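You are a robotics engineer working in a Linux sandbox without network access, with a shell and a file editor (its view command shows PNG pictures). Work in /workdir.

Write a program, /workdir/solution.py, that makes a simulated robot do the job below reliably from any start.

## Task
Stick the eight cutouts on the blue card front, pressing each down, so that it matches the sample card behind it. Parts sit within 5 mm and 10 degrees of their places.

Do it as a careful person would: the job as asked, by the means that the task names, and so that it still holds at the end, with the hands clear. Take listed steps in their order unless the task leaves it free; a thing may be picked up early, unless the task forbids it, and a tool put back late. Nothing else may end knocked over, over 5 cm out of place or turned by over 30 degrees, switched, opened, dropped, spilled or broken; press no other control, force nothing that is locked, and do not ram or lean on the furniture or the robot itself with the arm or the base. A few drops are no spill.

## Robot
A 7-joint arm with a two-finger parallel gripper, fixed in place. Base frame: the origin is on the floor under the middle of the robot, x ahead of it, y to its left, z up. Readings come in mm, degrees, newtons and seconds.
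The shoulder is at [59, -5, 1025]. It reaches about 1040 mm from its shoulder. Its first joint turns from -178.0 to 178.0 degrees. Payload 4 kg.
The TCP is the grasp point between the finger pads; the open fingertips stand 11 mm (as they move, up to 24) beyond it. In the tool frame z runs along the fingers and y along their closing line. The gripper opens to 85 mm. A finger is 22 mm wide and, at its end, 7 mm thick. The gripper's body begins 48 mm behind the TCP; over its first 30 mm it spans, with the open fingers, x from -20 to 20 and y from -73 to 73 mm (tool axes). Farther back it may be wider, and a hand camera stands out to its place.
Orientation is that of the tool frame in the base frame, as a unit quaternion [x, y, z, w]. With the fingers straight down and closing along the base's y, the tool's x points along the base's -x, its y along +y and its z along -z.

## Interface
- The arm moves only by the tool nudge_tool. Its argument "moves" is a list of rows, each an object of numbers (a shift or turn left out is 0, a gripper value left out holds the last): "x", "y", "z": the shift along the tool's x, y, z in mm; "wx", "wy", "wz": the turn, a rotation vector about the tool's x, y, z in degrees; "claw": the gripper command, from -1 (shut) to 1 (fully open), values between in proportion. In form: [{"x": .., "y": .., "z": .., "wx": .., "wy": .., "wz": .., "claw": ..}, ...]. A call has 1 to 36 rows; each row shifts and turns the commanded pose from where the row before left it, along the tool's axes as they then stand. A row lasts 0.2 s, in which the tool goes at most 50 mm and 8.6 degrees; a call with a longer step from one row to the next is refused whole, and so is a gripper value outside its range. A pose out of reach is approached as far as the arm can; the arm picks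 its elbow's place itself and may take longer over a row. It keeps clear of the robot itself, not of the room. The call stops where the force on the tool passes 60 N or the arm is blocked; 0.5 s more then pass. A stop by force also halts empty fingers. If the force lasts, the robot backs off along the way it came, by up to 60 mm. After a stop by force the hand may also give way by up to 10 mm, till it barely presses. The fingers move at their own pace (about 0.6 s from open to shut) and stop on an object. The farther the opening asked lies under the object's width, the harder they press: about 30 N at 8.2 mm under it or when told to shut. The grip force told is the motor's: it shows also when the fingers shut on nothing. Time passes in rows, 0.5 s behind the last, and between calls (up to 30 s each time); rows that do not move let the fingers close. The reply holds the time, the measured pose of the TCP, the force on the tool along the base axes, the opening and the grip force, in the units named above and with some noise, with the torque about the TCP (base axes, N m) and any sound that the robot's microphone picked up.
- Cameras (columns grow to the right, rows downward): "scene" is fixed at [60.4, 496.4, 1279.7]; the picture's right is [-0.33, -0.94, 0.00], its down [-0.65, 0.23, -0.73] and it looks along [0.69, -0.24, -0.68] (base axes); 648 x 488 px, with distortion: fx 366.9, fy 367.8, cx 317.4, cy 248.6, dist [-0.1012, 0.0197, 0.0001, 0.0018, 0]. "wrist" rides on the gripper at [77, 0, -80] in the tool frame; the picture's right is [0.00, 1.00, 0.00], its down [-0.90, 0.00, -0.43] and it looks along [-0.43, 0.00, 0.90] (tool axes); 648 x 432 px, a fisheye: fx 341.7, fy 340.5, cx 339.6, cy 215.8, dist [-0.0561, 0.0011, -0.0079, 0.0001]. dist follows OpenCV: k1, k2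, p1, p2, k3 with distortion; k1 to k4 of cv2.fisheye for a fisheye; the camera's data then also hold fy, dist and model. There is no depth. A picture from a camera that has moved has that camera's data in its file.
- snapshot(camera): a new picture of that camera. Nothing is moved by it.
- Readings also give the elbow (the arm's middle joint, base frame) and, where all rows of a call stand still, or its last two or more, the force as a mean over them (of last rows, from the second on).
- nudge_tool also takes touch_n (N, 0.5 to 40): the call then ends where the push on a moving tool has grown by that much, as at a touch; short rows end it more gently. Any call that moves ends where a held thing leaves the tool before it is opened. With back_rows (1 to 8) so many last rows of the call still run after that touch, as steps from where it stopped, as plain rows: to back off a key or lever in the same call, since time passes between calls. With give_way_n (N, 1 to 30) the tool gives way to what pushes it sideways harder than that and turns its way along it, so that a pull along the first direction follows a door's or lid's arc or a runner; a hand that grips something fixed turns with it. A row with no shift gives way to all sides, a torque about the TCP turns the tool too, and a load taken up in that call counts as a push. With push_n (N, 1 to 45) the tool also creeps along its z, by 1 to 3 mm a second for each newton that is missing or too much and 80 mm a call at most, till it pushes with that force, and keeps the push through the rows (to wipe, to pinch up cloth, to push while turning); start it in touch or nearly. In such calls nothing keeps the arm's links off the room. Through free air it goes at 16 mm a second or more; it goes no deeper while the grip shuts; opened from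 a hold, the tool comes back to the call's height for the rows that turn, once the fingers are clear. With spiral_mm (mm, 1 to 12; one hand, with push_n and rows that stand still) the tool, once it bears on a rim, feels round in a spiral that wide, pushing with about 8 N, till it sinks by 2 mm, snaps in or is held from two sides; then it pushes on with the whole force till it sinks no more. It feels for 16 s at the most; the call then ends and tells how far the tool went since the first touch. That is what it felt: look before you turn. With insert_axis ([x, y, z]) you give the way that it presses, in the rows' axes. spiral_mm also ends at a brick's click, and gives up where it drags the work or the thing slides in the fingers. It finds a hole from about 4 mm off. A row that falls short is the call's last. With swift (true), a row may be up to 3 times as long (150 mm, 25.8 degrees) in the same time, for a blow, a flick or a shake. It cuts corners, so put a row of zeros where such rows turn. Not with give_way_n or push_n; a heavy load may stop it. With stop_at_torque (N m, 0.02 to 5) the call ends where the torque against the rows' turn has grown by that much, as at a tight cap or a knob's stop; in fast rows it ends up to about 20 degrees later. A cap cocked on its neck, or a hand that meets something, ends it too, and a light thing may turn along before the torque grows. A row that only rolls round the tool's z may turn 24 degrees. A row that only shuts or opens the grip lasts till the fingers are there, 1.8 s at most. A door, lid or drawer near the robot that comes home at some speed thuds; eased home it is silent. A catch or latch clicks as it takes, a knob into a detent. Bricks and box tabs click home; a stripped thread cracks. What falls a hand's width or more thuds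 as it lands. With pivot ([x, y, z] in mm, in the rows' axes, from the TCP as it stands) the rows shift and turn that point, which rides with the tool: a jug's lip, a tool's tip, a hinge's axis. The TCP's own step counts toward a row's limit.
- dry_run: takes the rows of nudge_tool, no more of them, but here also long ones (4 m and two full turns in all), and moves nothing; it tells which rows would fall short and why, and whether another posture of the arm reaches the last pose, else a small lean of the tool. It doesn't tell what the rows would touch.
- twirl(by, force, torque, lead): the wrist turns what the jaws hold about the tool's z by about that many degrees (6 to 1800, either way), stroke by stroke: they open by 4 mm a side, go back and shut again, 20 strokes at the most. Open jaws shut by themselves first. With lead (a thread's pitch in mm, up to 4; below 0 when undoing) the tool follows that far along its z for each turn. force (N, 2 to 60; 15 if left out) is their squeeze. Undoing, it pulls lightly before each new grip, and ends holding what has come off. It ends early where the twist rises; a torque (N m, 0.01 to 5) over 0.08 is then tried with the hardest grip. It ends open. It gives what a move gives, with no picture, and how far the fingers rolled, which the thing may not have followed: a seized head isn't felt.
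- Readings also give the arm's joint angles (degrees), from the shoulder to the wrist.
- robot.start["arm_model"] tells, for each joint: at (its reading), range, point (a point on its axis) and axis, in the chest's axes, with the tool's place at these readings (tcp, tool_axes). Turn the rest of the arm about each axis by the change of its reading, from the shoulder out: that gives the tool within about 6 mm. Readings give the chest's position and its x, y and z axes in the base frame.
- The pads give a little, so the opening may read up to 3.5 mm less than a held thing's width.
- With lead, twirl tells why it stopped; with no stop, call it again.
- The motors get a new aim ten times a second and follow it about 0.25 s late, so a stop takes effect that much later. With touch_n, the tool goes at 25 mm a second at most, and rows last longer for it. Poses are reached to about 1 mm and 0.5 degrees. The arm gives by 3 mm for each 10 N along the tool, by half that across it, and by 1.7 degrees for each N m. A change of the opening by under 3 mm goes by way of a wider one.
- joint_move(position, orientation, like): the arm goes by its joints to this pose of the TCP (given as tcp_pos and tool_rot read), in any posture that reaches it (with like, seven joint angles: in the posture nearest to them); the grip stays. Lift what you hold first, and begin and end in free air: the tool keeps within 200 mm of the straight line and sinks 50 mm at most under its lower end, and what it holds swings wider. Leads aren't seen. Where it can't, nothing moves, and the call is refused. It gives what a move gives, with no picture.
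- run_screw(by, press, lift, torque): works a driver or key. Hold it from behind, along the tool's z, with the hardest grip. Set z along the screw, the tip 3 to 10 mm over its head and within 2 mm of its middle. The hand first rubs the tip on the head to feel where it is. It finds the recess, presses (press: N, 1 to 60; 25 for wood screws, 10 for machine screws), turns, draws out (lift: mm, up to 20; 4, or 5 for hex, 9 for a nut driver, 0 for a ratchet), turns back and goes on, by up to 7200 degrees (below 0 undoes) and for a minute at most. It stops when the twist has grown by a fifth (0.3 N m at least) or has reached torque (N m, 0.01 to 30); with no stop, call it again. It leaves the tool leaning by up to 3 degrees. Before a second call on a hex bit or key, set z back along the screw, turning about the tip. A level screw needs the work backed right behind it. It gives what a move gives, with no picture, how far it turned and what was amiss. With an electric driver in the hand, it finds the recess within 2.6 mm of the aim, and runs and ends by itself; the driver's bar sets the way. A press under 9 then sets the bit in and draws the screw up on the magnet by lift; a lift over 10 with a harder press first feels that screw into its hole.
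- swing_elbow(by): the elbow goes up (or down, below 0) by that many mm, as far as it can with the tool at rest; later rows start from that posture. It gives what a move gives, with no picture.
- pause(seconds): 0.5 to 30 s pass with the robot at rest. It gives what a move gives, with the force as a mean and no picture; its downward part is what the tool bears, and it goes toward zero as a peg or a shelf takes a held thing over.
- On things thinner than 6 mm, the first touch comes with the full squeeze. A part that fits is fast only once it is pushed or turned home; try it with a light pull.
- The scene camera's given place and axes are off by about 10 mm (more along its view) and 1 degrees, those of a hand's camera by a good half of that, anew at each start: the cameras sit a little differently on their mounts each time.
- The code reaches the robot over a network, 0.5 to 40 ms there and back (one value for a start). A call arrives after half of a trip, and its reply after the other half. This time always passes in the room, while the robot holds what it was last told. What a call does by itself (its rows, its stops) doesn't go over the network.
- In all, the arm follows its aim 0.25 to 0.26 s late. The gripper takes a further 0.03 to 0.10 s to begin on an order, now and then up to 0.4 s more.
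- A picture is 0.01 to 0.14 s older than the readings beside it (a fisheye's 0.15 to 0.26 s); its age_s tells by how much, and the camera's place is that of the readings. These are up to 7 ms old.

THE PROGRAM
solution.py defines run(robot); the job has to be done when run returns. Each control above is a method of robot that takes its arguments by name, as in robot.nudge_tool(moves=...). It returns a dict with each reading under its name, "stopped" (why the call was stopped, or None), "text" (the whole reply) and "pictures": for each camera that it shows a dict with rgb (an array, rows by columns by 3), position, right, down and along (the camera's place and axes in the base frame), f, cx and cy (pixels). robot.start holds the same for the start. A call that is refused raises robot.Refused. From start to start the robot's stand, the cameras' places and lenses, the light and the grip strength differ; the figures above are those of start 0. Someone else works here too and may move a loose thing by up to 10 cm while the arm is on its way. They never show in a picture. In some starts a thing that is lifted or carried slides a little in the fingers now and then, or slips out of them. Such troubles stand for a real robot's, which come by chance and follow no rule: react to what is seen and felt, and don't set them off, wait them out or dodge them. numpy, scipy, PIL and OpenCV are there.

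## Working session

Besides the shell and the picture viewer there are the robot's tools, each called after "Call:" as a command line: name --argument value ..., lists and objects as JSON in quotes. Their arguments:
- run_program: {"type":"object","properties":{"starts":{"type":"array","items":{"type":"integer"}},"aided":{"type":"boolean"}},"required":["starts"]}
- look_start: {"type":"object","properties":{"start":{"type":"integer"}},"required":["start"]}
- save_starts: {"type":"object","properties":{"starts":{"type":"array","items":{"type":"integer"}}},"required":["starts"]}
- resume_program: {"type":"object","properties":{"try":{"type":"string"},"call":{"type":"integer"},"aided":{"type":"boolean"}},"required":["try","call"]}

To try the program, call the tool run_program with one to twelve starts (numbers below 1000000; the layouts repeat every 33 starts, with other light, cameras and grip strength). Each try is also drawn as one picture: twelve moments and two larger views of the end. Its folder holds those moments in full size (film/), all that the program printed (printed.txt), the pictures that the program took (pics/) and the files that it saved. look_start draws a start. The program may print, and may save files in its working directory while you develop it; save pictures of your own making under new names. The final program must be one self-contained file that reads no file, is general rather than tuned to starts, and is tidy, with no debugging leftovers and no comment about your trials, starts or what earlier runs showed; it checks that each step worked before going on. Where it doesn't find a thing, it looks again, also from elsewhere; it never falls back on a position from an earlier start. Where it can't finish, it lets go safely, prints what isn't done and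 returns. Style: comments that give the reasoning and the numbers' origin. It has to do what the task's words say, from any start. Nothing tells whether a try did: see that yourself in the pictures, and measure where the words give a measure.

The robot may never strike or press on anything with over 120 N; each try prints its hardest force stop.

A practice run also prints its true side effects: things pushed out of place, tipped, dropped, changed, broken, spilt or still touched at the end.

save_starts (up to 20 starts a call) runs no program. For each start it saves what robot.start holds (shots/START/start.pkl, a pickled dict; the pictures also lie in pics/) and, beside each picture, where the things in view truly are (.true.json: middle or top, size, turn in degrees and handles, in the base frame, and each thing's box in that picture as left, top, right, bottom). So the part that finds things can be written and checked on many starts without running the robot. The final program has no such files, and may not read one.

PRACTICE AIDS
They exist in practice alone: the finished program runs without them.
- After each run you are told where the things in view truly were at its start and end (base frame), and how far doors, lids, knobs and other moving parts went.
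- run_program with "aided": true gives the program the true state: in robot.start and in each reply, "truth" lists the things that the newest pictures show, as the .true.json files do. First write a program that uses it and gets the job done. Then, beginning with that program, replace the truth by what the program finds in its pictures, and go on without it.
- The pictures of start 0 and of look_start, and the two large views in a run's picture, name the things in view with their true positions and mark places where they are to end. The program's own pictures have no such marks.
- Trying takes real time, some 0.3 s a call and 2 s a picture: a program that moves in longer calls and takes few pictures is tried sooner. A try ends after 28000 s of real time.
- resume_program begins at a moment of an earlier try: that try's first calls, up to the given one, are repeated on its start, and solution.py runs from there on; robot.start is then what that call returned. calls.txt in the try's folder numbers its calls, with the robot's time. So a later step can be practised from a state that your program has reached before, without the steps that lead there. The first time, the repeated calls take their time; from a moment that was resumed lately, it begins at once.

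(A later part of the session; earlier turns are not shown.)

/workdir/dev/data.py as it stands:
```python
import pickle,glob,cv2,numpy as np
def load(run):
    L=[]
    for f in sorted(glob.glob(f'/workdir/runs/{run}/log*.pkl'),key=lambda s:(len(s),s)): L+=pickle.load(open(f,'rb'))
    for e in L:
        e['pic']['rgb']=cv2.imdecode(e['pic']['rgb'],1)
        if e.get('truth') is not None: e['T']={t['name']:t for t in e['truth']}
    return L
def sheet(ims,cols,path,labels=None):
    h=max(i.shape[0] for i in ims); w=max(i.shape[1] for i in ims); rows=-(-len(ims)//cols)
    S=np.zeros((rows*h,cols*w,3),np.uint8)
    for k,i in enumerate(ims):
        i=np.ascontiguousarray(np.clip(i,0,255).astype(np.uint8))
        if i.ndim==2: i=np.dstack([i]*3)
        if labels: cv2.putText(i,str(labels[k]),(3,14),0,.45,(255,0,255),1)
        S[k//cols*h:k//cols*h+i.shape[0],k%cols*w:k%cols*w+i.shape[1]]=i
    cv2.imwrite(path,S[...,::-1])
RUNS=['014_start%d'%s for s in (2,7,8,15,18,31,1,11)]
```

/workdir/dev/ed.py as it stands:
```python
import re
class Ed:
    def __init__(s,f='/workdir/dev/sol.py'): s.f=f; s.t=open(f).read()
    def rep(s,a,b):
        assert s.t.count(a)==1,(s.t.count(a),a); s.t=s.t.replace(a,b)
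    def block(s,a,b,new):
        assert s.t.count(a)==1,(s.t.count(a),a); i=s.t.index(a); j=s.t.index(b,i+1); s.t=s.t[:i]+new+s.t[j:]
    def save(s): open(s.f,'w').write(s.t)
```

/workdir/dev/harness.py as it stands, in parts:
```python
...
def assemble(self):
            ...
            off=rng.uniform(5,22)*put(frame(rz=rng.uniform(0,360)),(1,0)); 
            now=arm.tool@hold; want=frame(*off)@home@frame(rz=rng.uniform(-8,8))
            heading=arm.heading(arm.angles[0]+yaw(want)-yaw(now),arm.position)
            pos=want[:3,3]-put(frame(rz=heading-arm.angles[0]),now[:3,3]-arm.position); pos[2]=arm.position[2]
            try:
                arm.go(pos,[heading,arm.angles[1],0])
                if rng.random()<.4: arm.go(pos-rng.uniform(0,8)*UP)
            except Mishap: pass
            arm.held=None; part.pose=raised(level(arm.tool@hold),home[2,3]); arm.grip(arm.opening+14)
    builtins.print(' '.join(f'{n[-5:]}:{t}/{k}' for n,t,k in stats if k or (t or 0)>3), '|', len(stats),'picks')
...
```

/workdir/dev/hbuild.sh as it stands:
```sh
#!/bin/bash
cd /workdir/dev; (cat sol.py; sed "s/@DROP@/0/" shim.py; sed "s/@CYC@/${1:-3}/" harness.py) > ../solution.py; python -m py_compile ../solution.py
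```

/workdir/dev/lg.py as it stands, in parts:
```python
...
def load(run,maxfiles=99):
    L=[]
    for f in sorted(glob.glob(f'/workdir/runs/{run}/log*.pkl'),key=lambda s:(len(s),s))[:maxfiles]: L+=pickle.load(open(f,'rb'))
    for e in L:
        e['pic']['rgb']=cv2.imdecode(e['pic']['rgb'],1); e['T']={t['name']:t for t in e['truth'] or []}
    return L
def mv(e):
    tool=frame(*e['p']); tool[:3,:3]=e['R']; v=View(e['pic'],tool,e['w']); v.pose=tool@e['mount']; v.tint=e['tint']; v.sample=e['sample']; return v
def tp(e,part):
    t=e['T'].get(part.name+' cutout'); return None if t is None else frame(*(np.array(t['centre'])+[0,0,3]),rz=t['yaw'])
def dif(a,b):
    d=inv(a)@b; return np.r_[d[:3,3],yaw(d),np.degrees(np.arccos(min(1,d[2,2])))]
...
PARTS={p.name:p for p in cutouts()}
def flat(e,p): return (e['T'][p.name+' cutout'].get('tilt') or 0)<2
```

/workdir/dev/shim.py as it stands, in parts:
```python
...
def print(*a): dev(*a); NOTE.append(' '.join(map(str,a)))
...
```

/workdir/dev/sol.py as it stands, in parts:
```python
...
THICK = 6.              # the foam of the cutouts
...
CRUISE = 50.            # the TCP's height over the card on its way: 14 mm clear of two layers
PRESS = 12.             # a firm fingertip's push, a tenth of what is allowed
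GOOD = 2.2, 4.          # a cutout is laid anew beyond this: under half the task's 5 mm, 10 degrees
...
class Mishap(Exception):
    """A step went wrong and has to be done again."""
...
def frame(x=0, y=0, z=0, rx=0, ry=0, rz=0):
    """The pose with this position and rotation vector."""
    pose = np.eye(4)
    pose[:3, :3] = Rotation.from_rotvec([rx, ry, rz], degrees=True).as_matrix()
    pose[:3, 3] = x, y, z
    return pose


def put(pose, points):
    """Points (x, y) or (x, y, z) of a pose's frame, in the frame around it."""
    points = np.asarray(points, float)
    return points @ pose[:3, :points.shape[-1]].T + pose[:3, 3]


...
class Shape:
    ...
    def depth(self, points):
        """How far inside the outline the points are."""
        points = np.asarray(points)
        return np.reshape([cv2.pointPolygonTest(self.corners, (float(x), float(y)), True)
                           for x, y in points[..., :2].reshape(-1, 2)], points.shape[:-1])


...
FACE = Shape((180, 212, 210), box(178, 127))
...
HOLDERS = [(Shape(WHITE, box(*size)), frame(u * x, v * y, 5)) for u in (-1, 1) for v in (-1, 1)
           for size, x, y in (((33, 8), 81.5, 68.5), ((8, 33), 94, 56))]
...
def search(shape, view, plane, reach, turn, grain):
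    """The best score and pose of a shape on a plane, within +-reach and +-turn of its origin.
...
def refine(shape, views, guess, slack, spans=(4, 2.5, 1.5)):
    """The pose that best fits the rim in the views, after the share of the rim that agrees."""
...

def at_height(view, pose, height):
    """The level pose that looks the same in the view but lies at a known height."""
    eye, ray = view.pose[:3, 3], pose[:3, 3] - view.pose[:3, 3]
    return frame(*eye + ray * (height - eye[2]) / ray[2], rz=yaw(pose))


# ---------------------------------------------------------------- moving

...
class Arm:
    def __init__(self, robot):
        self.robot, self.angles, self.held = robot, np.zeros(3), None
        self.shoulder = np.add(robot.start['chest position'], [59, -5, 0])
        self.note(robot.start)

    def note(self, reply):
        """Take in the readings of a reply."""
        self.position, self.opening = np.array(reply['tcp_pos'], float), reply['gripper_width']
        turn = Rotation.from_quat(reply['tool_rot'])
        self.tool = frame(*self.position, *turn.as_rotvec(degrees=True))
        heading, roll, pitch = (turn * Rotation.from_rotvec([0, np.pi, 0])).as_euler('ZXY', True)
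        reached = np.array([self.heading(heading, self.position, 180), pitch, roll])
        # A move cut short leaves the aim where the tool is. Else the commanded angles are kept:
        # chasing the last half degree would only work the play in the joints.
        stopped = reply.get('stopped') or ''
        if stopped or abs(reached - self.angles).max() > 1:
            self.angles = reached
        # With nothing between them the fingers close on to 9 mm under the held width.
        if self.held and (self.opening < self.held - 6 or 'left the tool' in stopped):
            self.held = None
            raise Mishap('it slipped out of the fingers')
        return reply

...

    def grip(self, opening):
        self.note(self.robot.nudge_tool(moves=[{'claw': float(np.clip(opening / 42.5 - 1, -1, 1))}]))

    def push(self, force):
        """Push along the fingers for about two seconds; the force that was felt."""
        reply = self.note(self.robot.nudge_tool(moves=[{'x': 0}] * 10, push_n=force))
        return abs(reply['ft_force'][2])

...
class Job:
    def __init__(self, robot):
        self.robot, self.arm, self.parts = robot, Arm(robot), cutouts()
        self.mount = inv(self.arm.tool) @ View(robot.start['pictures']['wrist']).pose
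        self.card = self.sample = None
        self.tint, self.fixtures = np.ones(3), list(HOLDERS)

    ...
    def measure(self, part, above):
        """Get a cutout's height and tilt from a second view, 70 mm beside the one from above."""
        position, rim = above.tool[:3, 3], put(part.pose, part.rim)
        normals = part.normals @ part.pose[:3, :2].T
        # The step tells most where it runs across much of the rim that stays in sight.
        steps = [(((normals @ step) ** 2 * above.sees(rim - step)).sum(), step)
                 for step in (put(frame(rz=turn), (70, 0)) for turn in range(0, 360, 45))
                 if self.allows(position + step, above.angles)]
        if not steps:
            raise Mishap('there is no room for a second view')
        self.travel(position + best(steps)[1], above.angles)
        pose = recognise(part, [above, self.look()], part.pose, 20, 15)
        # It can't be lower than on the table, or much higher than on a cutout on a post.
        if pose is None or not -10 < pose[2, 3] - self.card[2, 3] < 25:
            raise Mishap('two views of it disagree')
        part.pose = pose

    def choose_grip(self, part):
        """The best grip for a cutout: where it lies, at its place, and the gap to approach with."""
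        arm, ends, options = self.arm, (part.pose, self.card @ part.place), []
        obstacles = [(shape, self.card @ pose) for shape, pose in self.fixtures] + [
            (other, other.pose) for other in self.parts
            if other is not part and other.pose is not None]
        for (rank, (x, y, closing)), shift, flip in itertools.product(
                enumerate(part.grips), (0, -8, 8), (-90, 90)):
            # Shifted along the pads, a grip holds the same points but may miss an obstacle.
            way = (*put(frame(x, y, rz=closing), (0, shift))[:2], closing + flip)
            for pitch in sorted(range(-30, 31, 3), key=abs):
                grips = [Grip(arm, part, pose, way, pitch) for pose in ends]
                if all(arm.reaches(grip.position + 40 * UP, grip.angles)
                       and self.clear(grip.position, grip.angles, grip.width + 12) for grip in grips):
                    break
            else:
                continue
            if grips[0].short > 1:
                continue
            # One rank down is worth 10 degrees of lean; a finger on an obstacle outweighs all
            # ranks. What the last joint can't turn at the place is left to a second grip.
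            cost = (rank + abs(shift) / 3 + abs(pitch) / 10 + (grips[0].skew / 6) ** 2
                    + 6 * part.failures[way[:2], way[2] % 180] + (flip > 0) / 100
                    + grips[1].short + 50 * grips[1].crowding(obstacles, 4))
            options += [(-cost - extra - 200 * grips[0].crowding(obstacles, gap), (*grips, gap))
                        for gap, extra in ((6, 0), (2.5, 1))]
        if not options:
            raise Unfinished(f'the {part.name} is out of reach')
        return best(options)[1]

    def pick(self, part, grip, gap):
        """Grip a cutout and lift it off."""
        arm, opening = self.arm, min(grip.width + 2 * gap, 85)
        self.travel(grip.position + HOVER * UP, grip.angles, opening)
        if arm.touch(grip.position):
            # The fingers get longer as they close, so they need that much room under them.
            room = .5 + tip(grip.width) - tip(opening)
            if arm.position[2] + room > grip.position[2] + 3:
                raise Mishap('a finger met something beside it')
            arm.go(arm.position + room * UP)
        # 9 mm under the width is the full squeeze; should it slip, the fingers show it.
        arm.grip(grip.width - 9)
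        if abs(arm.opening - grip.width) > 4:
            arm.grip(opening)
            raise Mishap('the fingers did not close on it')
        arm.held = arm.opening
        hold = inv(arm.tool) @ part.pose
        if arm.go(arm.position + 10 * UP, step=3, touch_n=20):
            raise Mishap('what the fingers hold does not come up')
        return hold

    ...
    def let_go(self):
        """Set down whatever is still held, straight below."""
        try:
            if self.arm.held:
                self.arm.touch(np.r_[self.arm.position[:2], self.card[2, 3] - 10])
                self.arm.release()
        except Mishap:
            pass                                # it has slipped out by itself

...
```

Call:
run_program --starts '[49,44]' --aided true

```text
start 49: the program ran to its end; ended at 1320 s after 941 calls; force stops 0; side effects: none; picture: runs/021_start49/film.png
truly, at the start (base frame, mm): sand bank cutout middle [361.0, 410.0, 759.0], turned -45.0 degrees; wave cutout middle [665.0, 106.0, 759.0], turned -45.0 degrees; turtle body cutout middle [703.0, 181.0, 759.0], turned -45.0 degrees; seaweed cutout middle [767.0, 116.0, 759.0], turned -45.0 degrees; fish cutout middle [445.0, 432.0, 759.0], turned -45.0 degrees; turtle shell cutout middle [382.0, 495.0, 759.0], turned -45.0 degrees; greeting cutout middle [463.0, 513.0, 759.0], turned -45.0 degrees; seashell cutout middle [774.0, 215.0, 759.0], turned -45.0 degrees; blue card front middle [544.0, 290.0, 750.0], turned -45.0 degrees; card project board middle [580.0, 325.0, 748.0], turned -45.0 degrees; sample card middle [654.0, 399.0, 807.0], turned -45.0 degrees
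truly, at the end (base frame, mm): sand bank cutout middle [361.0, 410.0, 759.0], turned -45.0 degrees; wave cutout middle [665.0, 106.0, 759.0], turned -45.0 degrees; turtle body cutout middle [703.0, 181.0, 759.0], turned -45.0 degrees; seaweed cutout middle [767.0, 116.0, 759.0], turned -45.0 degrees; fish cutout middle [445.0, 433.0, 759.0], turned -45.0 degrees; turtle shell cutout middle [382.0, 495.0, 759.0], turned -45.0 degrees; greeting cutout middle [463.0, 513.0, 759.0], turned -45.0 degrees; seashell cutout middle [774.0, 216.0, 759.0], turned -45.0 degrees; card project board middle [580.0, 325.0, 748.0], turned -45.0 degrees; sample card middle [654.0, 399.0, 807.0], turned -45.0 degrees; blue card front middle [544.0, 290.0, 750.0], turned -45.0 degrees
('seaweed', 0) tilt [1, 1, 0, 1, 1, 1] dw [0.5, -0.0, 0.2, 0.5, -0.6, 0.3] F 28 dz [0, 0, 0, 0, 1, 0] met 0
('seaweed', 1) tilt [1, 0, 1, 1, 0, 1] dw [0.6, -0.3, 0.3, 0.5, 0.4, -0.2] F 12 dz [1, 1, 0, -1, 0, 0] met 0
('seaweed', 2) tilt [4, 2, 1, 0, 4, 1] dw [0.2, 0.1, 0.5, -0.1, 0.4, -0.0] F 24 dz [0, 2, 0, 0, 1, -1] met 0
('seaweed', 3) tilt [0, 0, 1, 1, 0, 5] dw [0.6, 0.3, 0.3, 0.4, -0.2, 0.3] F 12 dz [1, 1, 0, 0, 0, 3] met 0
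('seaweed', 4) tilt [0, 0, 0, 1, 0, 0] dw [0.4, -0.0, -0.1, -0.0, 0.1, 0.3] F 16 dz [0, 0, 0, 0, 0, 1] met 0
('fish', 0) tilt [3, 4, 7, 0, 6, 3] dw [-0.7, -0.3, 0.2, -0.3, -0.1, -0.4] F 25 dz [1, 1, 1, 1, 0, 1] met 0
('fish', 1) tilt [0, 2, 0, 1, 1, 2] dw [-0.1, -0.5, -0.6, -0.5, -0.3, -0.2] F 8 dz [0, 1, 0, 1, 2, 0] met 0
('fish', 2) tilt [4, 0, 1, 4, 0, 5] dw [-0.6, -0.4, -0.4, -0.6, -0.4, -0.3] F 25 dz [0, 1, 1, 0, 0, 1] met 0
('fish', 3) tilt [4, 0, 1, 4, 2, 2] dw [-0.8, -0.1, -0.4, -0.3, -0.3, -0.5] F 8 dz [1, 0, 1, 0, 1, 2] met 0
('fish', 4) tilt [5, 4, 3, 1, 0, 1] dw [-0.2, -0.4, -0.3, -0.5, -0.8, -0.5] F 14 dz [0, 0, 0, 0, 1, -1] met 0
('seashell', 0) tilt [0, 0, 0, 0, 0, 0] dw [-8.9, -9.2, -9.0, -8.9, -9.2, -9.1] F 0 dz [-6, -6, -6, -6, -6, -6] met 0
('seashell', 1) tilt [0, 0, 0, 0, 0, 0] dw [-3.9, -3.8, -3.6, -3.9, -3.8, -4.1] F 0 dz [-6, -6, -6, -6, -6, -6] met 0
('seashell', 2) tilt [0, 0, 0, 0, 0, 0] dw [-9.1, -8.9, -9.1, -9.0, -9.4, -9.3] F 0 dz [-6, -6, -6, -6, -6, -6] met 0
('seashell', 3) tilt [0, 0, 0, 0, 0, 0] dw [-3.6, -3.9, -4.1, -3.8, -4.0, -3.7] F 0 dz [-6, -6, -6, -6, -6, -6] met 0
('seashell', 4) tilt [0, 0, 0, 0, 0, 0] dw [-5.3, -4.9, -5.0, -5.1, -5.0, -5.2] F 0 dz [-6, -6, -6, -6, -6, -6] met 0

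start 44: the program ran to its end; ended at 1234 s after 941 calls; force stops 0; side effects: none; picture: runs/021_start44/film.png
truly, at the start (base frame, mm): sand bank cutout middle [290.0, 481.0, 759.0], turned -45.0 degrees; wave cutout middle [594.0, 177.0, 759.0], turned -45.0 degrees; turtle body cutout middle [632.0, 251.0, 759.0], turned -45.0 degrees; seaweed cutout middle [696.0, 187.0, 759.0], turned -45.0 degrees; fish cutout middle [374.0, 502.0, 759.0], turned -45.0 degrees; turtle shell cutout middle [311.0, 566.0, 759.0], turned -45.0 degrees; greeting cutout middle [392.0, 583.0, 759.0], turned -45.0 degrees; seashell cutout middle [703.0, 286.0, 759.0], turned -45.0 degrees; blue card front middle [474.0, 361.0, 750.0], turned -45.0 degrees; card project board middle [509.0, 396.0, 748.0], turned -45.0 degrees; sample card middle [583.0, 470.0, 807.0], turned -45.0 degrees
truly, at the end (base frame, mm): sand bank cutout middle [290.0, 481.0, 759.0], turned -45.0 degrees; wave cutout middle [594.0, 177.0, 759.0], turned -45.0 degrees; turtle body cutout middle [632.0, 252.0, 759.0], turned -45.0 degrees; seaweed cutout middle [697.0, 187.0, 759.0], turned -45.0 degrees; fish cutout middle [373.0, 503.0, 759.0], turned -45.0 degrees; turtle shell cutout middle [311.0, 566.0, 759.0], turned -45.0 degrees; greeting cutout middle [392.0, 584.0, 759.0], turned -45.0 degrees; seashell cutout middle [703.0, 287.0, 759.0], turned -45.0 degrees; sample card middle [583.0, 470.0, 807.0], turned -45.0 degrees; card project board middle [509.0, 396.0, 748.0], turned -45.0 degrees; blue card front middle [474.0, 361.0, 750.0], turned -45.0 degrees
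('seaweed', 0) tilt [1, 0, 1, 0, 1, 1] dw [0.1, 0.3, 0.3, 0.7, -0.0, -0.1] F 34 dz [1, 1, 0, 0, 0, 1] met 0
('seaweed', 1) tilt [1, 3, 0, 1, 0, 1] dw [0.2, 0.6, -0.1, 0.4, -0.2, -0.1] F 21 dz [0, 2, 0, 1, 2, 0] met 0
('seaweed', 2) tilt [1, 1, 0, 1, 1, 1] dw [0.2, 0.3, 0.5, -0.0, 0.3, 0.4] F 32 dz [0, 0, 0, 0, 0, 1] met 0
('seaweed', 3) tilt [0, 0, 3, 3, 2, 0] dw [0.4, 0.2, 0.4, 0.5, -0.0, 0.4] F 21 dz [0, 1, 2, 2, 1, 0] met 0
('seaweed', 4) tilt [1, 0, 0, 1, 0, 0] dw [0.5, -0.1, 0.5, 0.5, 0.4, 0.2] F 24 dz [0, 0, 0, 0, 0, 1] met 0
('fish', 0) tilt [0, 4, 6, 1, 0, 5] dw [-0.4, -0.4, -0.2, -0.4, -0.4, -0.3] F 31 dz [1, 1, 1, 0, -1, 0] met 0
('fish', 1) tilt [0, 7, 4, 4, 1, 2] dw [-0.7, -0.5, -0.3, -0.5, -0.2, -0.4] F 16 dz [0, 1, 0, 0, 1, 0] met 0
('fish', 2) tilt [0, 2, 2, 1, 0, 3] dw [-0.3, -0.6, -0.3, -0.3, -0.4, -0.2] F 44 dz [-1, 0, 1, 0, 0, 0] met 0
('fish', 3) tilt [5, 7, 2, 5, 1, 1] dw [-0.3, -0.2, -0.5, -0.8, -0.5, -0.4] F 16 dz [0, 1, 0, 0, 0, 1] met 0
('fish', 4) tilt [0, 2, 0, 1, 0, 3] dw [-0.2, -0.4, -0.5, -0.5, -0.5, -0.2] F 24 dz [0, 0, 0, 0, 0, 1] met 0
('seashell', 0) tilt [0, 2, 1, 3, 4, 1] dw [-0.1, 0.0, -0.2, -0.5, -0.7, -0.2] F 32 dz [0, 1, 1, 1, 1, 0] met 0
('seashell', 1) tilt [4, 1, 3, 1, 3, 4] dw [-0.5, -0.5, -0.4, -0.7, -0.3, -0.2] F 17 dz [1, 0, 0, 0, 0, 0] met 0
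('seashell', 2) tilt [3, 5, 2, 2, 2, 0] dw [-0.5, 0.1, -0.1, -0.3, -0.5, -0.3] F 32 dz [-1, 1, 0, 0, 0, 1] met 0
('seashell', 3) tilt [0, 2, 2, 3, 3, 3] dw [-0.4, -0.3, -0.2, -0.5, -0.4, -0.4] F 17 dz [1, 1, 1, 0, 0, 1] met 0
('seashell', 4) tilt [3, 1, 0, 3, 0, 1] dw [-0.2, -0.2, -0.4, -0.5, -0.2, -0.2] F 21 dz [0, 0, 0, 0, 1, -1] met 0
```

```bash
cd /workdir/runs; grep -h -B3 -A3 "measure seaweed" 020_start45/dev.txt | cut -c1-170; grep -h "not recog" 020*/dev.txt; grep -h " measure " 020*/dev.txt | python3 -c "
import sys,re,numpy as np
from collections import defaultdict
D=defaultdict(list)
for l in sys.stdin:
    m=re.search(r'measure (.*) err \[(.*?)\] tilt (\d+) true (\d+)',l); D[m[1]].append((float(m[2].split()[2]),int(m[3])-int(m[4])))
for k,v in D.items(): print(k,[a for a,b in v],[b for a,b in v])
"; grep -h "^cal\|^felt" 020*/dev.txt | paste - -
```

```text
  fits turtle body True seen [0.4 1.3 0.  0.2] true [ 0.6  1.2 -0.1 -0.1] card [473.3 290.6] -45.0
  push 10.9 [-3.0, -2.8, 10.9] 780.6
  fits turtle body True seen [0.4 1.3 0.  0.2] true [ 0.5  1.5 -0.1 -0.1] card [473.2 290.2] -44.9
263s call 130 log 28 measure seaweed err [ 1.5  0.1 -2.9 -0.3] tilt 0 true 0 at [282.2  34.2   8.   -0.3]
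  grip [-8.  0.  0.] [-45.3   0.    0. ] gap 6 width 49.0
  held 48.8
  hand: seen [ 1.2 -0.6 -0.   0.6] true [-1.7  0.4  3.1  0.3] 1
  not recognised greeting 20 log 46 guess off [  0.2  -0.3  -1.7 179.9] tilt 3
  not recognised seashell 20 log 49 guess off [-0.1  1.  -2.8 -2.6] tilt 2
  not recognised sand bank 15 log 14 guess off [67.5 -1.5 -0.9  2.2] tilt 1
  not recognised sand bank 15 log 14 guess off [67.5 -1.5 -0.9  2.2] tilt 1
  not recognised greeting 15 log 54 guess off [103.1 -82.3   8.1 179.6] tilt 0
  not recognised greeting 15 log 54 guess off [103.1 -82.3   8.1 179.6] tilt 0
sand bank [0.2, -0.5, -0.1, -1.0, -0.2, -1.4, -0.3, 0.4, -0.2, -0.6, 0.3] [0, 1, 1, 1, 1, 1, 1, 1, 1, 0, -1]
wave [0.1, -0.1, -0.2, 0.1, 0.3, -0.1, -0.4, -0.8, -0.0, 0.1, -0.7, 0.4, 0.1] [0, 0, 0, 1, 0, 0, 0, 1, 0, 0, 0, 1, 0]
turtle body [-0.7, 0.2, -1.8, -1.1, -1.2, -0.9, -1.8, 0.4, -0.4, -0.2, -0.4, -0.2] [1, 1, 1, 1, 1, 1, 0, 1, 0, 1, 1, 0]
seaweed [-0.6, -0.2, 0.6, -0.2, 0.2, -2.9, -0.3, 1.5, 0.5, 0.0, -2.7, 0.0] [0, 1, 0, 0, 0, 0, 1, 1, 1, 0, -1, 0]
fish [-0.2, -0.3, 0.1, -0.2, -0.1, 0.2, -0.3, -0.5, 0.4, 0.2, 0.0] [1, 1, 1, 1, 1, 1, 1, 1, 1, 1, 1]
turtle shell [-1.1, -0.8, -0.2, -0.6, -0.3, 0.0, -1.2, 0.8, -0.6, -0.5, -0.9, -0.1] [1, 1, 1, 1, 1, 2, 1, 2, 1, 1, 1, 2]
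greeting [0.2, 0.4, -1.1, -1.1, -0.0, -0.5, -0.1, 0.1, 0.7, 0.4, -0.0, -0.7, -0.2] [0, 0, 1, 1, 0, 1, 0, 0, 0, 0, 0, 1, 0]
seashell [-0.1, 1.4, 1.5, -1.6, -0.5, 1.4, -2.0, -0.8, -0.4, -0.1, 1.4, -0.6, -0.2, -0.4] [1, 1, 1, 1, 1, 1, 1, 1, 1, 1, 1, 1, 1, 1]
felt [539.4 289.6 750.9]	cal [544.6 289.8 750.9] -45.12 mount [ 75.5   1.  -72.9] tint [ 96.8  99.4 103.7]
felt [541.8 214.3 751. ]	cal [544.5 219.4 751. ] -45.22 mount [ 79.    2.7 -78.2] tint [106.7  98.2  95.1]
felt [541.1 361.5 751. ]	cal [544.6 360.6 751. ] -45.03 mount [ 73.8   2.9 -82.8] tint [101.4  97.9 100.7]
felt [507.6 325.1 751. ]	cal [509.1 325.5 751. ] -45.07 mount [ 78.8   4.  -88.9] tint [ 95.3  99.5 105.2]
felt [481.5 360.4 751.1]	cal [473.7 360.6 751.1] -45.07 mount [ 81.   -5.6 -70.8] tint [100.   99.4 100.6]
felt [470.7 300.4 751.1]	cal [473.8 289.9 751.1] -44.96 mount [ 71.6  -4.8 -75.7] tint [ 93.2  98.2 108.5]
felt [619.4 222.5 750.8]	cal [615.2 219.3 750.8] -44.99 mount [ 81.1  -6.  -90.3] tint [ 97.7  99.8 102.5]
felt [575.  318.5 751.4]	cal [579.9 325.1 751.4] -45.12 mount [ 79.1   3.  -79.5] tint [ 99.   99.2 101.8]
felt [580.  255.2 751.1]	cal [579.8 254.4 751.1] -44.9 mount [ 76.2   0.9 -81.5] tint [ 95.4  97.6 106.9]
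felt [537.4 292.  751.1]	cal [544.5 290.1 751.1] -45.07 mount [ 73.1   2.  -85.1] tint [ 93.9  98.6 107.4]
```

```bash
cd /workdir/dev; cat > e8.py <<'E'
from lg import *
import os
for run in ['020_start45','020_start47','020_start42','020_start46']:
    L=load(run); print(run)
    for i,(a,b) in enumerate(zip(L,L[1:])):
        if 'measure' in b['tag']:
            n=b['tag'].split(' ',1)[1]; p=PARTS[n]; t=tp(a,p)
            if t is None or not flat(a,p): continue
            o=[]
            for e in (a,b):
                v=mv(e); s,q=refine(p,[v],t,(5,5,.01,.01,.01,15)); o.append((q-t)[:2,3]); 
            card=inv(a['card'])
            s,q=refine(p,[mv(a),mv(b)],t,(5,5,5,2,2,15))
            print('  %-12s'%n,o[0],o[1],'d',o[1]-o[0],'step',(b['p']-a['p']).round(),'dR',Rotation.from_matrix(b['R']@a['R'].T).as_rotvec(degrees=True),'z %.1f'%dif(t,q)[2],'age',b['pic'].get('age_s'),'r %.0f'%np.hypot(*(b['p'][:2]-[59,-5])))
E
python e8.py
```

```text
020_start45
  sand bank    [-0.28  0.38] [-1.21  0.34] d [-0.93 -0.04] step [-50. -50.  -1.] dR [-0.06  0.15 -0.  ] z -1.5 age 0.232 r 407
  wave         [0.29 0.43] [-0.15  0.17] d [-0.43 -0.26] step [-50. -49.   0.] dR [0. 0. 0.] z -0.9 age 0.236 r 502
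  turtle body  [-0.2  -0.33] [-0.05 -0.29] d [0.14 0.05] step [51. 50. -0.] dR [0. 0. 0.] z -0.9 age 0.234 r 690
  seaweed      [ 1.11 -0.35] [0.09 0.59] d [-1.02  0.94] step [-50.  50.  -1.] dR [0. 0. 0.] z -3.0 age 0.26 r 639
  fish         [-0.57 -0.44] [-0.17 -0.66] d [ 0.4  -0.22] step [49. 49.  0.] dR [0. 0. 0.] z -0.4 age 0.248 r 607
  turtle shell [0.9  0.37] [ 0.72 -0.08] d [-0.18 -0.45] step [49. 48.  0.] dR [-0.02  0.26  0.11] z 0.5 age 0.256 r 621
  greeting     [-0.01 -0.45] [-0.12 -0.28] d [-0.1   0.17] step [50. 49.  1.] dR [0. 0. 0.] z -0.1 age 0.243 r 684
  seashell     [-0.06 -0.64] [-0.86 -0.44] d [-0.8  0.2] step [-49. -50.   1.] dR [ 0.06 -0.15  0.  ] z -1.4 age 0.254 r 647
020_start47
  sand bank    [-0.13  0.7 ] [-0.1   0.42] d [ 0.03 -0.28] step [48. 52. -0.] dR [ 0.   -0.    0.11] z 0.4 age 0.185 r 625
  wave         [0.3  0.34] [0.   0.61] d [-0.29  0.27] step [-52. -52.  -2.] dR [0. 0. 0.] z 0.0 age 0.183 r 610
  turtle body  [-0.43  0.22] [-0.29  0.46] d [0.14 0.25] step [-50. -50.  -2.] dR [ 0.11 -0.04  0.  ] z -0.0 age 0.215 r 671
  turtle body  [-0.28  1.25] [0.44 0.56] d [ 0.72 -0.69] step [48. 48.  1.] dR [-0.   -0.   -0.11] z -0.3 age 0.209 r 694
  turtle body  [ 0.13 -0.7 ] [-0.11 -0.56] d [-0.24  0.14] step [49. 51.  1.] dR [-0.06  0.15  0.  ] z -0.2 age 0.187 r 697
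  seaweed      [0.47 0.28] [ 0.66 -0.69] d [ 0.18 -0.97] step [-50.  52.  -0.] dR [-0.05 -0.11  0.1 ] z 1.6 age 0.195 r 730
  fish         [0.12 0.01] [-0.54  0.42] d [-0.65  0.42] step [50. 52. -0.] dR [0. 0. 0.] z 0.3 age 0.211 r 701
  turtle shell [0.52 0.46] [0.75 0.51] d [0.23 0.05] step [50. 50. -2.] dR [0. 0. 0.] z -0.5 age 0.189 r 703
  greeting     [-0.14  0.16] [-0.    0.43] d [0.14 0.27] step [-47. -50.  -1.] dR [ 0.11 -0.04  0.  ] z 0.7 age 0.215 r 633
  seashell     [ 0.52 -0.15] [-0.15  0.36] d [-0.67  0.51] step [-48. -52.  -2.] dR [-0.23 -0.02 -0.18] z -0.5 age 0.215 r 732
  seashell     [-0.03  0.2 ] [-0.17 -0.23] d [-0.14 -0.43] step [50. 51. -1.] dR [-0.06  0.15 -0.  ] z 0.6 age 0.205 r 666
020_start42
  sand bank    [-0.55  0.02] [-0.16 -0.24] d [ 0.39 -0.26] step [49. 50. -0.] dR [-0.15 -0.06  0.  ] z -0.1 age 0.191 r 632
  wave         [-0.08  0.05] [-0.17  0.32] d [-0.08  0.27] step [50. 50. -0.] dR [0. 0. 0.] z -0.2 age 0.184 r 700
  wave         [0.34 0.12] [ 0.57 -0.03] d [ 0.23 -0.16] step [-71.  -1.   1.] dR [0. 0. 0.] z 0.1 age 0.181 r 597
  turtle body  [ 0.76 -0.33] [-0.54 -0.38] d [-1.29 -0.05] step [-51. -50.   0.] dR [0. 0. 0.] z -2.1 age 0.206 r 643
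  seaweed      [0.24 0.64] [0.34 0.28] d [ 0.1  -0.36] step [-49.  50.  -1.] dR [0. 0. 0.] z 0.7 age 0.199 r 708
  fish         [ 0.72 -0.4 ] [ 0.84 -0.29] d [0.12 0.11] step [49. 49.  0.] dR [0.15 0.06 0.  ] z -0.3 age 0.179 r 700
  turtle shell [ 0.6  -0.06] [ 1.   -0.12] d [ 0.41 -0.07] step [49. 49. -0.] dR [0. 0. 0.] z -0.6 age 0.183 r 710
  greeting     [ 1.41 -0.7 ] [ 0.31 -0.21] d [-1.09  0.49] step [-49. -50.   0.] dR [ 0.04  0.11 -0.  ] z -0.9 age 0.199 r 635
  seashell     [0.89 0.49] [0.89 1.45] d [0.   0.96] step [-49. -48.  -0.] dR [ 0.06 -0.15  0.  ] z 1.1 age 0.179 r 711
020_start46
  sand bank    [0.23 0.7 ] [0.19 0.67] d [-0.04 -0.03] step [-50. -49.  -1.] dR [ 0.   -0.    0.11] z -0.3 age 0.179 r 445
  wave         [-0.22  0.93] [0.35 0.47] d [ 0.57 -0.45] step [-50. -49.  -2.] dR [0. 0. 0.] z 0.0 age 0.204 r 652
  turtle body  [0.12 0.23] [-0.69 -0.25] d [-0.82 -0.48] step [-52. -50.  -2.] dR [0. 0. 0.] z -2.0 age 0.204 r 694
  seaweed      [-0.18 -0.14] [-0.39 -0.16] d [-0.21 -0.02] step [-50.  49.   0.] dR [-0.04 -0.    0.25] z -0.4 age 0.18 r 748
  fish         [ 0.26 -0.17] [ 0.44 -0.11] d [0.19 0.07] step [50. 50. -1.] dR [0. 0. 0.] z -0.5 age 0.181 r 668
  turtle shell [-0.06  0.21] [0.06 0.33] d [0.12 0.12] step [49. 50.  0.] dR [0. 0. 0.] z -0.6 age 0.204 r 660
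  greeting     [-0.02  0.13] [0.14 0.09] d [ 0.16 -0.04] step [-49. -49.  -1.] dR [0. 0. 0.] z 0.1 age 0.19 r 594
  seashell     [ 1.33 -0.11] [-0.03  0.32] d [-1.36  0.43] step [-49. -49.   1.] dR [-0.02 -0.01  0.1 ] z -1.5 age 0.188 r 756
  seashell     [ 0.52 -0.27] [ 0.74 -0.46] d [ 0.22 -0.19] step [49. 50.  0.] dR [0. 0. 0.] z -0.4 age 0.178 r 676
```

```bash
cd /workdir/dev; python - <<'E'
from ed import *
e=Ed()
e.block("def at_height(view, pose, height):","# ---------------------------------------------------------------- moving","""def at_height(view, pose, height):
    \"\"\"The pose slid along the view's line of sight to a known height.\"\"\"
    ray = pose[:3, 3] - view.pose[:3, 3]
    return frame(*ray * (height - pose[2, 3]) / ray[2]) @ pose


""")
e.block("    def grip(self, opening):","    def push(self, force):","""    def grip(self, opening, gently=False):
        \"\"\"Set the fingers. At full speed they flick a light cutout away, so near one they go in
        the smallest steps that the gripper makes directly.\"\"\"
        steps = int(abs(opening - self.opening) / 3.1) if gently else 1
        claws = np.linspace(self.opening, opening, max(steps, 1) + 1)[1:] / 42.5 - 1
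        self.note(self.robot.nudge_tool(moves=[{'claw': c} for c in claws.clip(-1, 1).tolist()]))

""")
e.rep("""        self.held = None
        self.grip(self.opening + 8)""","""        held, self.held = self.held, None
        self.grip(held + 8, gently=True)""")
e.rep("""        # With nothing between them the fingers close on to 9 mm under the held width.
        if self.held and (self.opening < self.held - 6 or""","""        # With nothing between them the fingers close on by the whole squeeze.
        if self.held and (self.opening < self.held - .7 * SQUEEZE or""")
e.rep("""        # 9 mm under the width is the full squeeze; should it slip, the fingers show it.
        arm.grip(grip.width - 9)
""","""        arm.grip(grip.width - SQUEEZE, gently=True)
""")
e.rep("PRESS = 12. ","SQUEEZE = 7.            # asked under a cutout's width: about 25 N, and a loss shows clearly\nPRESS = 12. ")
e.rep("grip.position[2] + 3:","grip.position[2] + 3.5:")
e.rep("""        \"\"\"Get a cutout's height and tilt from a second view, 70 mm beside the one from above.\"\"\"""","""        \"\"\"Get a cutout's height and tilt from a second view, 85 mm beside the one from above.\"\"\"""")
e.rep("(70, 0))","(85, 0))")
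e.rep("""            raise Mishap('two views of it disagree')
        part.pose = pose
""","""            raise Mishap('two views of it disagree')
        # The play in the joints puts up to 3 mm into that height. Within that, the cutout is taken
        # to rest with its middle or its lowest point on a known thing, or on the card's board.
        underside = put(pose @ frame(z=-THICK), np.vstack([(0, 0), part.rim]))
        rise = max(top - spot[2] for spot in underside[[0, underside[:, 2].argmin()]]
                   for top in [self.card[2, 3] - 2] + [
                       at[2, 3] for shape, at in self.things(part)
                       if shape.depth(put(inv(at), spot)) > 3])
        part.pose = at_height(above, pose, pose[2, 3] + rise) if abs(rise) < 3.5 else pose

    def things(self, part):
        \"\"\"The shapes and poses of all that a cutout may lie on or beside.\"\"\"
        return [(shape, self.card @ pose) for shape, pose in self.fixtures] + [
            (other, other.pose) for other in self.parts
            if other is not part and other.pose is not None]
""")
e.block("        obstacles = [(shape, self.card @ pose)","        for (rank,","        obstacles = self.things(part)\n")
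e.rep("self.fixtures = np.ones(3), list(HOLDERS)","self.fixtures = np.ones(3), [(FACE, frame())] + HOLDERS")
e.save()
E
grep -n "def crowding" -A12 sol.py
```

```text
591:    def crowding(self, obstacles, gap):
592-        """The share of the room that obstacles take from fingers that stand off by gap."""
593-        # A fingertip is 7 mm thick; 1 mm is added all round for what the measurement is off by.
594-        room = put(self.jaw, [(x, side * (self.width / 2 + y)) for side in (-1, 1)
595-                              for x in np.linspace(-PAD - 1, PAD + 1, 7)
596-                              for y in np.linspace(1, gap + 8, 4)])
597-        return sum((shape.depth(put(inv(pose), room)) > 0).mean() for shape, pose in obstacles
598-                   if pose[2, 3] > self.jaw[2, 3] + 1.5
599-                   and norm((pose - self.jaw)[:2, 3]) < shape.radius + self.width / 2 + 25)
600-
601-
602-# ---------------------------------------------------------------- the job
603-
```

```bash
cd /workdir/dev; python - <<'E'
from ed import *
e=Ed()
e.rep("""        # With nothing between them the fingers close on by the whole squeeze.
        if self.held and (self.opening < self.held - .7 * SQUEEZE or 'left the tool' in stopped):
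            self.held = None""","""        # With nothing between them the fingers close on to the opening that was asked.
        if self.holds and (self.opening < self.asked + 1.5 or 'left the tool' in stopped):
            self.holds = False""")
e.rep("self.robot, self.angles, self.held = robot, np.zeros(3), None","self.robot, self.angles, self.holds, self.asked = robot, np.zeros(3), False, None")
e.rep("""        held, self.held = self.held, None
        self.grip(held + 8, gently=True)""","""        self.holds = False
        self.grip(self.opening + 8, gently=True)""")
e.rep("""        steps = int(abs(opening - self.opening) / 3.1) if gently else 1
""","""        self.asked = opening
        steps = int(abs(opening - self.opening) / 3.1) if gently else 1
""")
e.rep("arm.held = arm.opening","arm.holds = True")
e.rep("if self.arm.held:","if self.arm.holds:")
e.save()
E
sed -i 's/arm.held=None/arm.holds=False/' harness.py; grep -n "held" sol.py shim.py harness.py | cut -c1-140; ./hbuild.sh 3
```

```text
sol.py:169:        # Held by one bend it lies on the pads at three points; held in the middle it twists.
sol.py:971:        """Carry the held cutout to its place and let it go there."""
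sol.py:1014:        """Set down whatever is still held, straight below."""
shim.py:26:            if fake: r=dict(r,stopped='(test) the held thing left the tool')
shim.py:64:    dev('  held %.1f'%j.arm.opening)
```

Call:
run_program --starts '[1,51,52,53]' --aided true

```text
start 1: the program ran to its end; ended at 798 s after 492 calls; force stops 0; side effects: none; picture: runs/022_start1/film.png
truly, at the start (base frame, mm): sand bank cutout middle [325.0, 445.0, 759.0], turned -45.0 degrees; wave cutout middle [629.0, 141.0, 759.0], turned -45.0 degrees; turtle body cutout middle [668.0, 216.0, 759.0], turned -45.0 degrees; seaweed cutout middle [731.0, 152.0, 759.0], turned -45.0 degrees; fish cutout middle [410.0, 467.0, 759.0], turned -45.0 degrees; turtle shell cutout middle [346.0, 530.0, 759.0], turned -45.0 degrees; greeting cutout middle [428.0, 548.0, 759.0], turned -45.0 degrees; seashell cutout middle [739.0, 251.0, 759.0], turned -45.0 degrees; blue card front middle [509.0, 325.0, 750.0], turned -45.0 degrees; card project board middle [544.0, 361.0, 748.0], turned -45.0 degrees
truly, at the end (base frame, mm): sand bank cutout middle [317.0, 429.0, 756.0], turned -46.0 degrees; wave cutout middle [621.0, 132.0, 757.0], turned -38.0 degrees; turtle body cutout middle [676.0, 202.0, 758.0], turned -49.0 degrees; seaweed cutout middle [740.0, 154.0, 759.0], turned -44.0 degrees; fish cutout middle [427.0, 451.0, 756.0], turned -40.0 degrees; greeting cutout middle [439.0, 533.0, 759.0], turned 129.0 degrees; seashell cutout middle [741.0, 225.0, 752.0], turned -53.0 degrees; card project board middle [544.0, 361.0, 748.0], turned -45.0 degrees; sample card middle [618.0, 434.0, 807.0], turned -45.0 degrees; blue card front middle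 [509.0, 325.0, 750.0], turned -45.0 degrees
 bank:12/0 wave:18/0  body:12/0  body:14/0  body:12/0 aweed:35/0 aweed:34/0 fish:24/0 shell:22/0 shell:19/0 eting:36/0 eting:26/0 shell:23/0 shell:35/0 shell:38/0 | 32 picks
All eight cutouts are pressed down in their places.
cpu 83 pictures 108 fmax 2

start 51: the program ran to its end; ended at 882 s after 543 calls; force stops 0; side effects: none; picture: runs/022_start51/film.png
truly, at the start (base frame, mm): sand bank cutout middle [325.0, 445.0, 759.0], turned -45.0 degrees; wave cutout middle [629.0, 141.0, 759.0], turned -45.0 degrees; turtle body cutout middle [668.0, 216.0, 759.0], turned -45.0 degrees; seaweed cutout middle [731.0, 152.0, 759.0], turned -45.0 degrees; fish cutout middle [410.0, 467.0, 759.0], turned -45.0 degrees; turtle shell cutout middle [346.0, 530.0, 759.0], turned -45.0 degrees; greeting cutout middle [428.0, 548.0, 759.0], turned -45.0 degrees; seashell cutout middle [739.0, 251.0, 759.0], turned -45.0 degrees; blue card front middle [509.0, 325.0, 750.0], turned -45.0 degrees; card project board middle [544.0, 361.0, 748.0], turned -45.0 degrees; sample card middle [618.0, 434.0, 807.0], turned -45.0 degrees
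truly, at the end (base frame, mm): sand bank cutout middle [322.0, 452.0, 759.0], turned -36.0 degrees; wave cutout middle [636.0, 149.0, 758.0], turned -50.0 degrees; turtle body cutout middle [681.0, 215.0, 759.0], turned -39.0 degrees; seaweed cutout middle [733.0, 155.0, 759.0], turned -51.0 degrees; fish cutout middle [394.0, 467.0, 758.0], turned -47.0 degrees; seashell cutout middle [751.0, 238.0, 752.0], turned -55.0 degrees; sample card middle [618.0, 434.0, 807.0], turned -45.0 degrees; card project board middle [544.0, 361.0, 748.0], turned -45.0 degrees; blue card front middle [509.0, 325.0, 750.0], turned -45.0 degrees
 bank:21/0 wave:17/0 wave:12/0 wave:15/0  body:9/0 aweed:31/0 fish:26/0 fish:90/X shell:17/0 eting:0/1 eting:28/1 eting:25/0 shell:40/0 shell:32/0 | 31 picks
   STOP 295 stopped in row 6: the held thing left the tool; the commanded pose is ; fish tilt 30 the fingers did not close on it; FAIL fish tilt 90 the fish was not found; greeting tilt 0 a finger met something beside it; greeting tilt 27 a finger met something beside it; All eight cutouts are pressed down in their places.
cpu 112 pictures 135 fmax 4

start 52: the program ran to its end; ended at 834 s after 527 calls; force stops 0; side effects: none; picture: runs/022_start52/film.png
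truly, at the start (base frame, mm): sand bank cutout middle [290.0, 481.0, 759.0], turned -45.0 degrees; wave cutout middle [594.0, 177.0, 759.0], turned -45.0 degrees; turtle body cutout middle [632.0, 251.0, 759.0], turned -45.0 degrees; seaweed cutout middle [696.0, 187.0, 759.0], turned -45.0 degrees; fish cutout middle [374.0, 502.0, 759.0], turned -45.0 degrees; turtle shell cutout middle [311.0, 566.0, 759.0], turned -45.0 degrees; greeting cutout middle [392.0, 583.0, 759.0], turned -45.0 degrees; seashell cutout middle [703.0, 286.0, 759.0], turned -45.0 degrees; blue card front middle [474.0, 361.0, 750.0], turned -45.0 degrees
truly, at the end (base frame, mm): sand bank cutout middle [288.0, 460.0, 757.0], turned -44.0 degrees; wave cutout middle [607.0, 178.0, 757.0], turned -45.0 degrees; turtle body cutout middle [630.0, 256.0, 759.0], turned -38.0 degrees; seaweed cutout middle [720.0, 178.0, 752.0], turned 143.0 degrees; fish cutout middle [366.0, 510.0, 759.0], turned -45.0 degrees; turtle shell cutout middle [303.0, 549.0, 757.0], turned -47.0 degrees; greeting cutout middle [382.0, 569.0, 752.0], turned 135.0 degrees; seashell cutout middle [718.0, 293.0, 752.0], turned -45.0 degrees; sample card middle [583.0, 470.0, 807.0], turned -45.0 degrees; card project board middle [509.0, 396.0, 748.0], turned -45.0 degrees; blue card front middle [474.0, 361.0, 750.0], turned -45.0 degrees
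 bank:17/0  bank:19/0 wave:18/0 wave:20/0 aweed:16/0 aweed:36/0 fish:19/0 shell:15/0 eting:25/0 eting:27/0 eting:30/1 | 32 picks
Starting again: the sample card could not be measured.; greeting tilt 30 a finger met something beside it; All eight cutouts are pressed down in their places.
cpu 86 pictures 120 fmax 3

start 53: the program ran to its end; ended at 787 s after 487 calls; force stops 0; side effects: none; picture: runs/022_start53/film.png
truly, at the start (base frame, mm): sand bank cutout middle [290.0, 410.0, 759.0], turned -45.0 degrees; wave cutout middle [594.0, 106.0, 759.0], turned -45.0 degrees; turtle body cutout middle [632.0, 181.0, 759.0], turned -45.0 degrees; seaweed cutout middle [696.0, 116.0, 759.0], turned -45.0 degrees; fish cutout middle [374.0, 432.0, 759.0], turned -45.0 degrees; turtle shell cutout middle [311.0, 495.0, 759.0], turned -45.0 degrees; greeting cutout middle [392.0, 513.0, 759.0], turned -45.0 degrees; seashell cutout middle [703.0, 215.0, 759.0], turned -45.0 degrees; blue card front middle [474.0, 290.0, 750.0], turned -45.0 degrees; card project board middle [509.0, 325.0, 748.0], turned -45.0 degrees; sample card middle [583.0, 399.0, 807.0], turned -45.0 degrees
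truly, at the end (base frame, mm): sand bank cutout middle [287.0, 417.0, 759.0], turned -45.0 degrees; wave cutout middle [595.0, 99.0, 759.0], turned -41.0 degrees; turtle body cutout middle [640.0, 185.0, 759.0], turned -52.0 degrees; seaweed cutout middle [703.0, 105.0, 756.0], turned -50.0 degrees; fish cutout middle [365.0, 445.0, 758.0], turned -47.0 degrees; turtle shell cutout middle [307.0, 489.0, 759.0], turned -44.0 degrees; greeting cutout middle [393.0, 533.0, 755.0], turned -42.0 degrees; seashell cutout middle [711.0, 207.0, 757.0], turned -135.0 degrees; sample card middle [583.0, 399.0, 807.0], turned -45.0 degrees; card project board middle [509.0, 325.0, 748.0], turned -45.0 degrees; blue card front middle [474.0, 290.0, 750.0], turned -45.0 degrees
 bank:15/0  bank:30/0 wave:22/0 wave:20/0  body:12/0  body:12/0 aweed:32/0 fish:39/0 fish:40/0 eting:34/0 shell:31/0 | 32 picks
All eight cutouts are pressed down in their places.
cpu 78 pictures 108 fmax 3
```

```bash
cd /workdir/runs; grep -n -B5 -A4 -E "did not close|met some" 022_start51/dev.txt 022_start52/dev.txt | cut -c1-190 | cut -d/ -f2- | sed 's/dev.txt//'; head -9 022_start52/dev.txt | cut -c1-250; cat 022*/dev.txt | grep " measure " | python3 -c "
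import sys,re,numpy as np
from collections import defaultdict
D=defaultdict(list)
for l in sys.stdin:
    m=re.search(r'measure (.*) err \[(.*?)\] tilt (\d+) true (\d+)',l); D[m[1]].append((float(m[2].split()[2]),int(m[3])-int(m[4])))
for k,v in D.items(): print(k,[a for a,b in v],[b for a,b in v])
"
```

```text
-76-  held 34.3
-77-  HELD fish tilt before 26 after 26 [-0.6  1.5 -0.6 -1.5]
-78-441s call 291 log 67 measure fish err [ 0.1 -1.2  0.3  0.2] tilt 32 true 30 at [-187.9   18.1    8.2    3.2]
-79-  grip [-14.   0.   0.] [-41.8   0.    0. ] gap 6 width 17.7
-80-   STOP 295 stopped in row 6: the held thing left the tool; the commanded pose is 
:81:fish tilt 30 the fingers did not close on it
-82-  not recognised fish 15 log 68 guess off [-6.2 -0.7 -1.7  5.2] tilt 90
-83-  not recognised fish 15 log 68 guess off [-6.2 -0.7 -1.7  5.2] tilt 90
-84-FAIL fish tilt 90 the fish was not found
-85-551s call 349 log 93 measure turtle shell err [-0.1  0.5  0.1  0.4] tilt 1 true 0 at [-259.9   30.2   11.     0.5]
--
-104-  grip [0. 0. 0.] [-224.9    0.     0. ] gap 6 width 18.0
-105-  held 18.1
-106-  HELD greeting tilt before 0 after 1 [ -0.5  -0.2  -0.3 179.9]
-107-682s call 427 log 111 measure greeting err [   0.5    0.     0.2 -179.8] tilt 0 true 0 at [-220.4   79.8    4.1   -1.7]
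-108-  grip [-24.   0.   0.] [-46.8   0.    0. ] gap 6 width 18.0
:109:greeting tilt 0 a finger met something beside it
-110-695s call 435 log 113 measure greeting err [   0.4    0.1    0.2 -179.8] tilt 1 true 0 at [-220.4   79.7    4.2   -1.7]
-111-  grip [  0.   0. -90.] [-136.8    0.     0. ] gap 6 width 61.7
-112-  held 62.0
-113-  HELD greeting tilt before 0 after 0 [ -0.1  -0.1   0.3 179.8]
-114-720s call 451 log 116 measure greeting err [  0.1  -1.3   0.7 179.9] tilt 27 true 27 at [-207.4  112.2    8.6    2.9]
-115-  grip [24. -0.  0.] [-42.1   0.    0. ] gap 6 width 18.8
:116:greeting tilt 27 a finger met something beside it
-117-734s call 459 log 118 measure greeting err [   0.6   -1.2    0.3 -180. ] tilt 29 true 28 at [-207.9  112.1    8.2    2.1]
-118-  grip [  0.   0. -90.] [-132.4    0.     0. ] gap 6 width 61.8
-119-  held 61.9
-120-  HELD greeting tilt before 28 after 41 [  -0.6   -1.     0.5 -179.7]
--
-115-  grip [-24.   0.   0.] [-52.   0.   0.] gap 6 width 18.8
-116-  held 18.9
-117-  HELD greeting tilt before 27 after 26 [   0.9   -0.5    0.4 -178.2]
-118-700s call 451 log 104 measure greeting err [   0.1   -1.6   -0.  -179.9] tilt 29 true 30 at [-211.5  113.2    7.9   -3. ]
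-119-  grip [24. -0.  0.] [-47.9   0.    0. ] gap 6 width 18.6
:120:greeting tilt 30 a finger met something beside it
-121-714s call 459 log 106 measure greeting err [   0.    -1.5   -0.2 -179.8] tilt 30 true 30 at [-211.4  113.1    7.7   -2.8]
-122-  grip [  0.   0. -90.] [-137.8    0.     0. ] gap 6 width 61.7
-123-  held 61.9
-124-  HELD greeting tilt before 30 after 41 [ -0.1  -1.1   1.1 179.9]
card [472.5 356.9 752.9] -45.360187617786444
felt [472.5 356.9 751. ]
cal [473.7 360.8 751. ] -45.02 mount [ 80.    4.5 -80.3] tint [ 89.6  99.6 110.8]
Starting again: the sample card could not be measured.
card [473.9 360.  753. ] -45.022913370020916
felt [473.9 360.  751.1]
cal [473.8 360.6 751.1] -44.97 mount [ 79.8   4.9 -80.6] tint [ 89.7  99.6 110.7]
sample [  0.1 161.6  65.5]  bank[ -0.1 -43.5   6.    0. ] wave[-0.2 46.6  6.   0.1]  body[-3.6  3.3  6.  12.1] aweed[-68.    0.8   6.   -0.1] fish[59.4  4.3  6.  -0.1] shell[-8.1  2.1 12.  12.4] eting[-34.  -45.7  12.  180. ] shell[ 51.7 -45.   12.  
survey  bank[ 0.1 -0.5  0.1  0.3] wave[ 0.5 -0.8  0.1  0.3]  body[ 1.2  0.5  0.1 -0.2] aweed[ 2.   0.1  0.1 -0. ] fish[ 1.6  0.6  0.1 -1.9] shell[0.8 0.1 0.1 0.5] eting[ 1.3  1.7  0.1 -0.1] shell[1.2 1.5 0.1 2. ]
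sand bank [-0.0, -0.0, -0.0, -1.8, 0.1, 0.1, 0.1, 0.2, 0.1, -0.6, 0.1, 0.1, 0.1, 0.9, -0.7, 0.5] [1, 0, 1, -2, 1, 0, 0, 0, 1, -2, 1, -2, 1, -1, -1, 2]
wave [-0.0, -0.0, -0.4, -0.0, 0.1, 0.6, -0.8, -0.2, 0.1, 0.1, -0.4, -1.3, 0.1, 0.1, 0.2, 0.2] [0, 0, -1, 0, 0, 1, -5, -1, 0, 0, -2, -1, 0, 0, 1, 1]
turtle body [-0.0, -0.6, -0.2, 0.9, 0.1, 0.1, 2.0, 0.1, 0.1, 0.1, 0.1, 0.1, 0.1, -0.7, -0.3, 0.1] [1, -1, -1, -4, 1, 1, -1, 1, 1, 1, 1, 1, 2, -1, 0, 1]
seaweed [-0.0, -0.9, -0.6, 0.2, 0.1, 0.2, 0.1, 0.1, 0.1, -0.2, 0.1, -0.3, 0.1, 0.1, -0.8, 0.1] [0, -2, -2, 1, 0, 1, 0, 0, 1, 0, 1, 1, 1, 0, 0, 0]
fish [-0.0, -0.0, -0.4, 0.1, 0.1, 0.1, 0.3, 0.1, -0.8, 0.1, 0.1, 0.1, -0.1, 0.2, -0.1] [1, 1, 2, 1, 1, 1, 2, 1, 0, 1, 1, 1, 1, 1, 2]
turtle shell [-0.0, -0.0, 0.5, -0.0, 0.1, 0.5, 0.1, 0.1, 0.1, 0.1, 0.1, 0.1, 0.1, 0.1, 0.1, 0.4] [1, 1, 1, 1, 1, 1, 1, 1, 1, 2, 2, 2, 2, 1, 1, 1]
greeting [-0.0, -0.8, -1.1, 0.2, 0.1, 0.2, 0.2, 0.7, 0.3, -0.7, 0.1, 0.6, -0.4, -0.0, -0.2, 0.1, -3.5, 0.1, 0.1] [0, 0, -5, 1, 0, 0, 1, 0, 1, -3, 0, -2, 0, -1, 0, 1, -31, 0, 0]
seashell [-0.0, -0.5, -0.4, -0.3, 0.1, -0.2, 0.2, -0.6, 0.1, 0.2, 0.1, 0.2, 0.1, 0.2, 0.3, 0.2] [1, 1, 2, 1, 1, 0, 1, 1, 1, 1, 0, 1, 1, 1, 1, 2]
```

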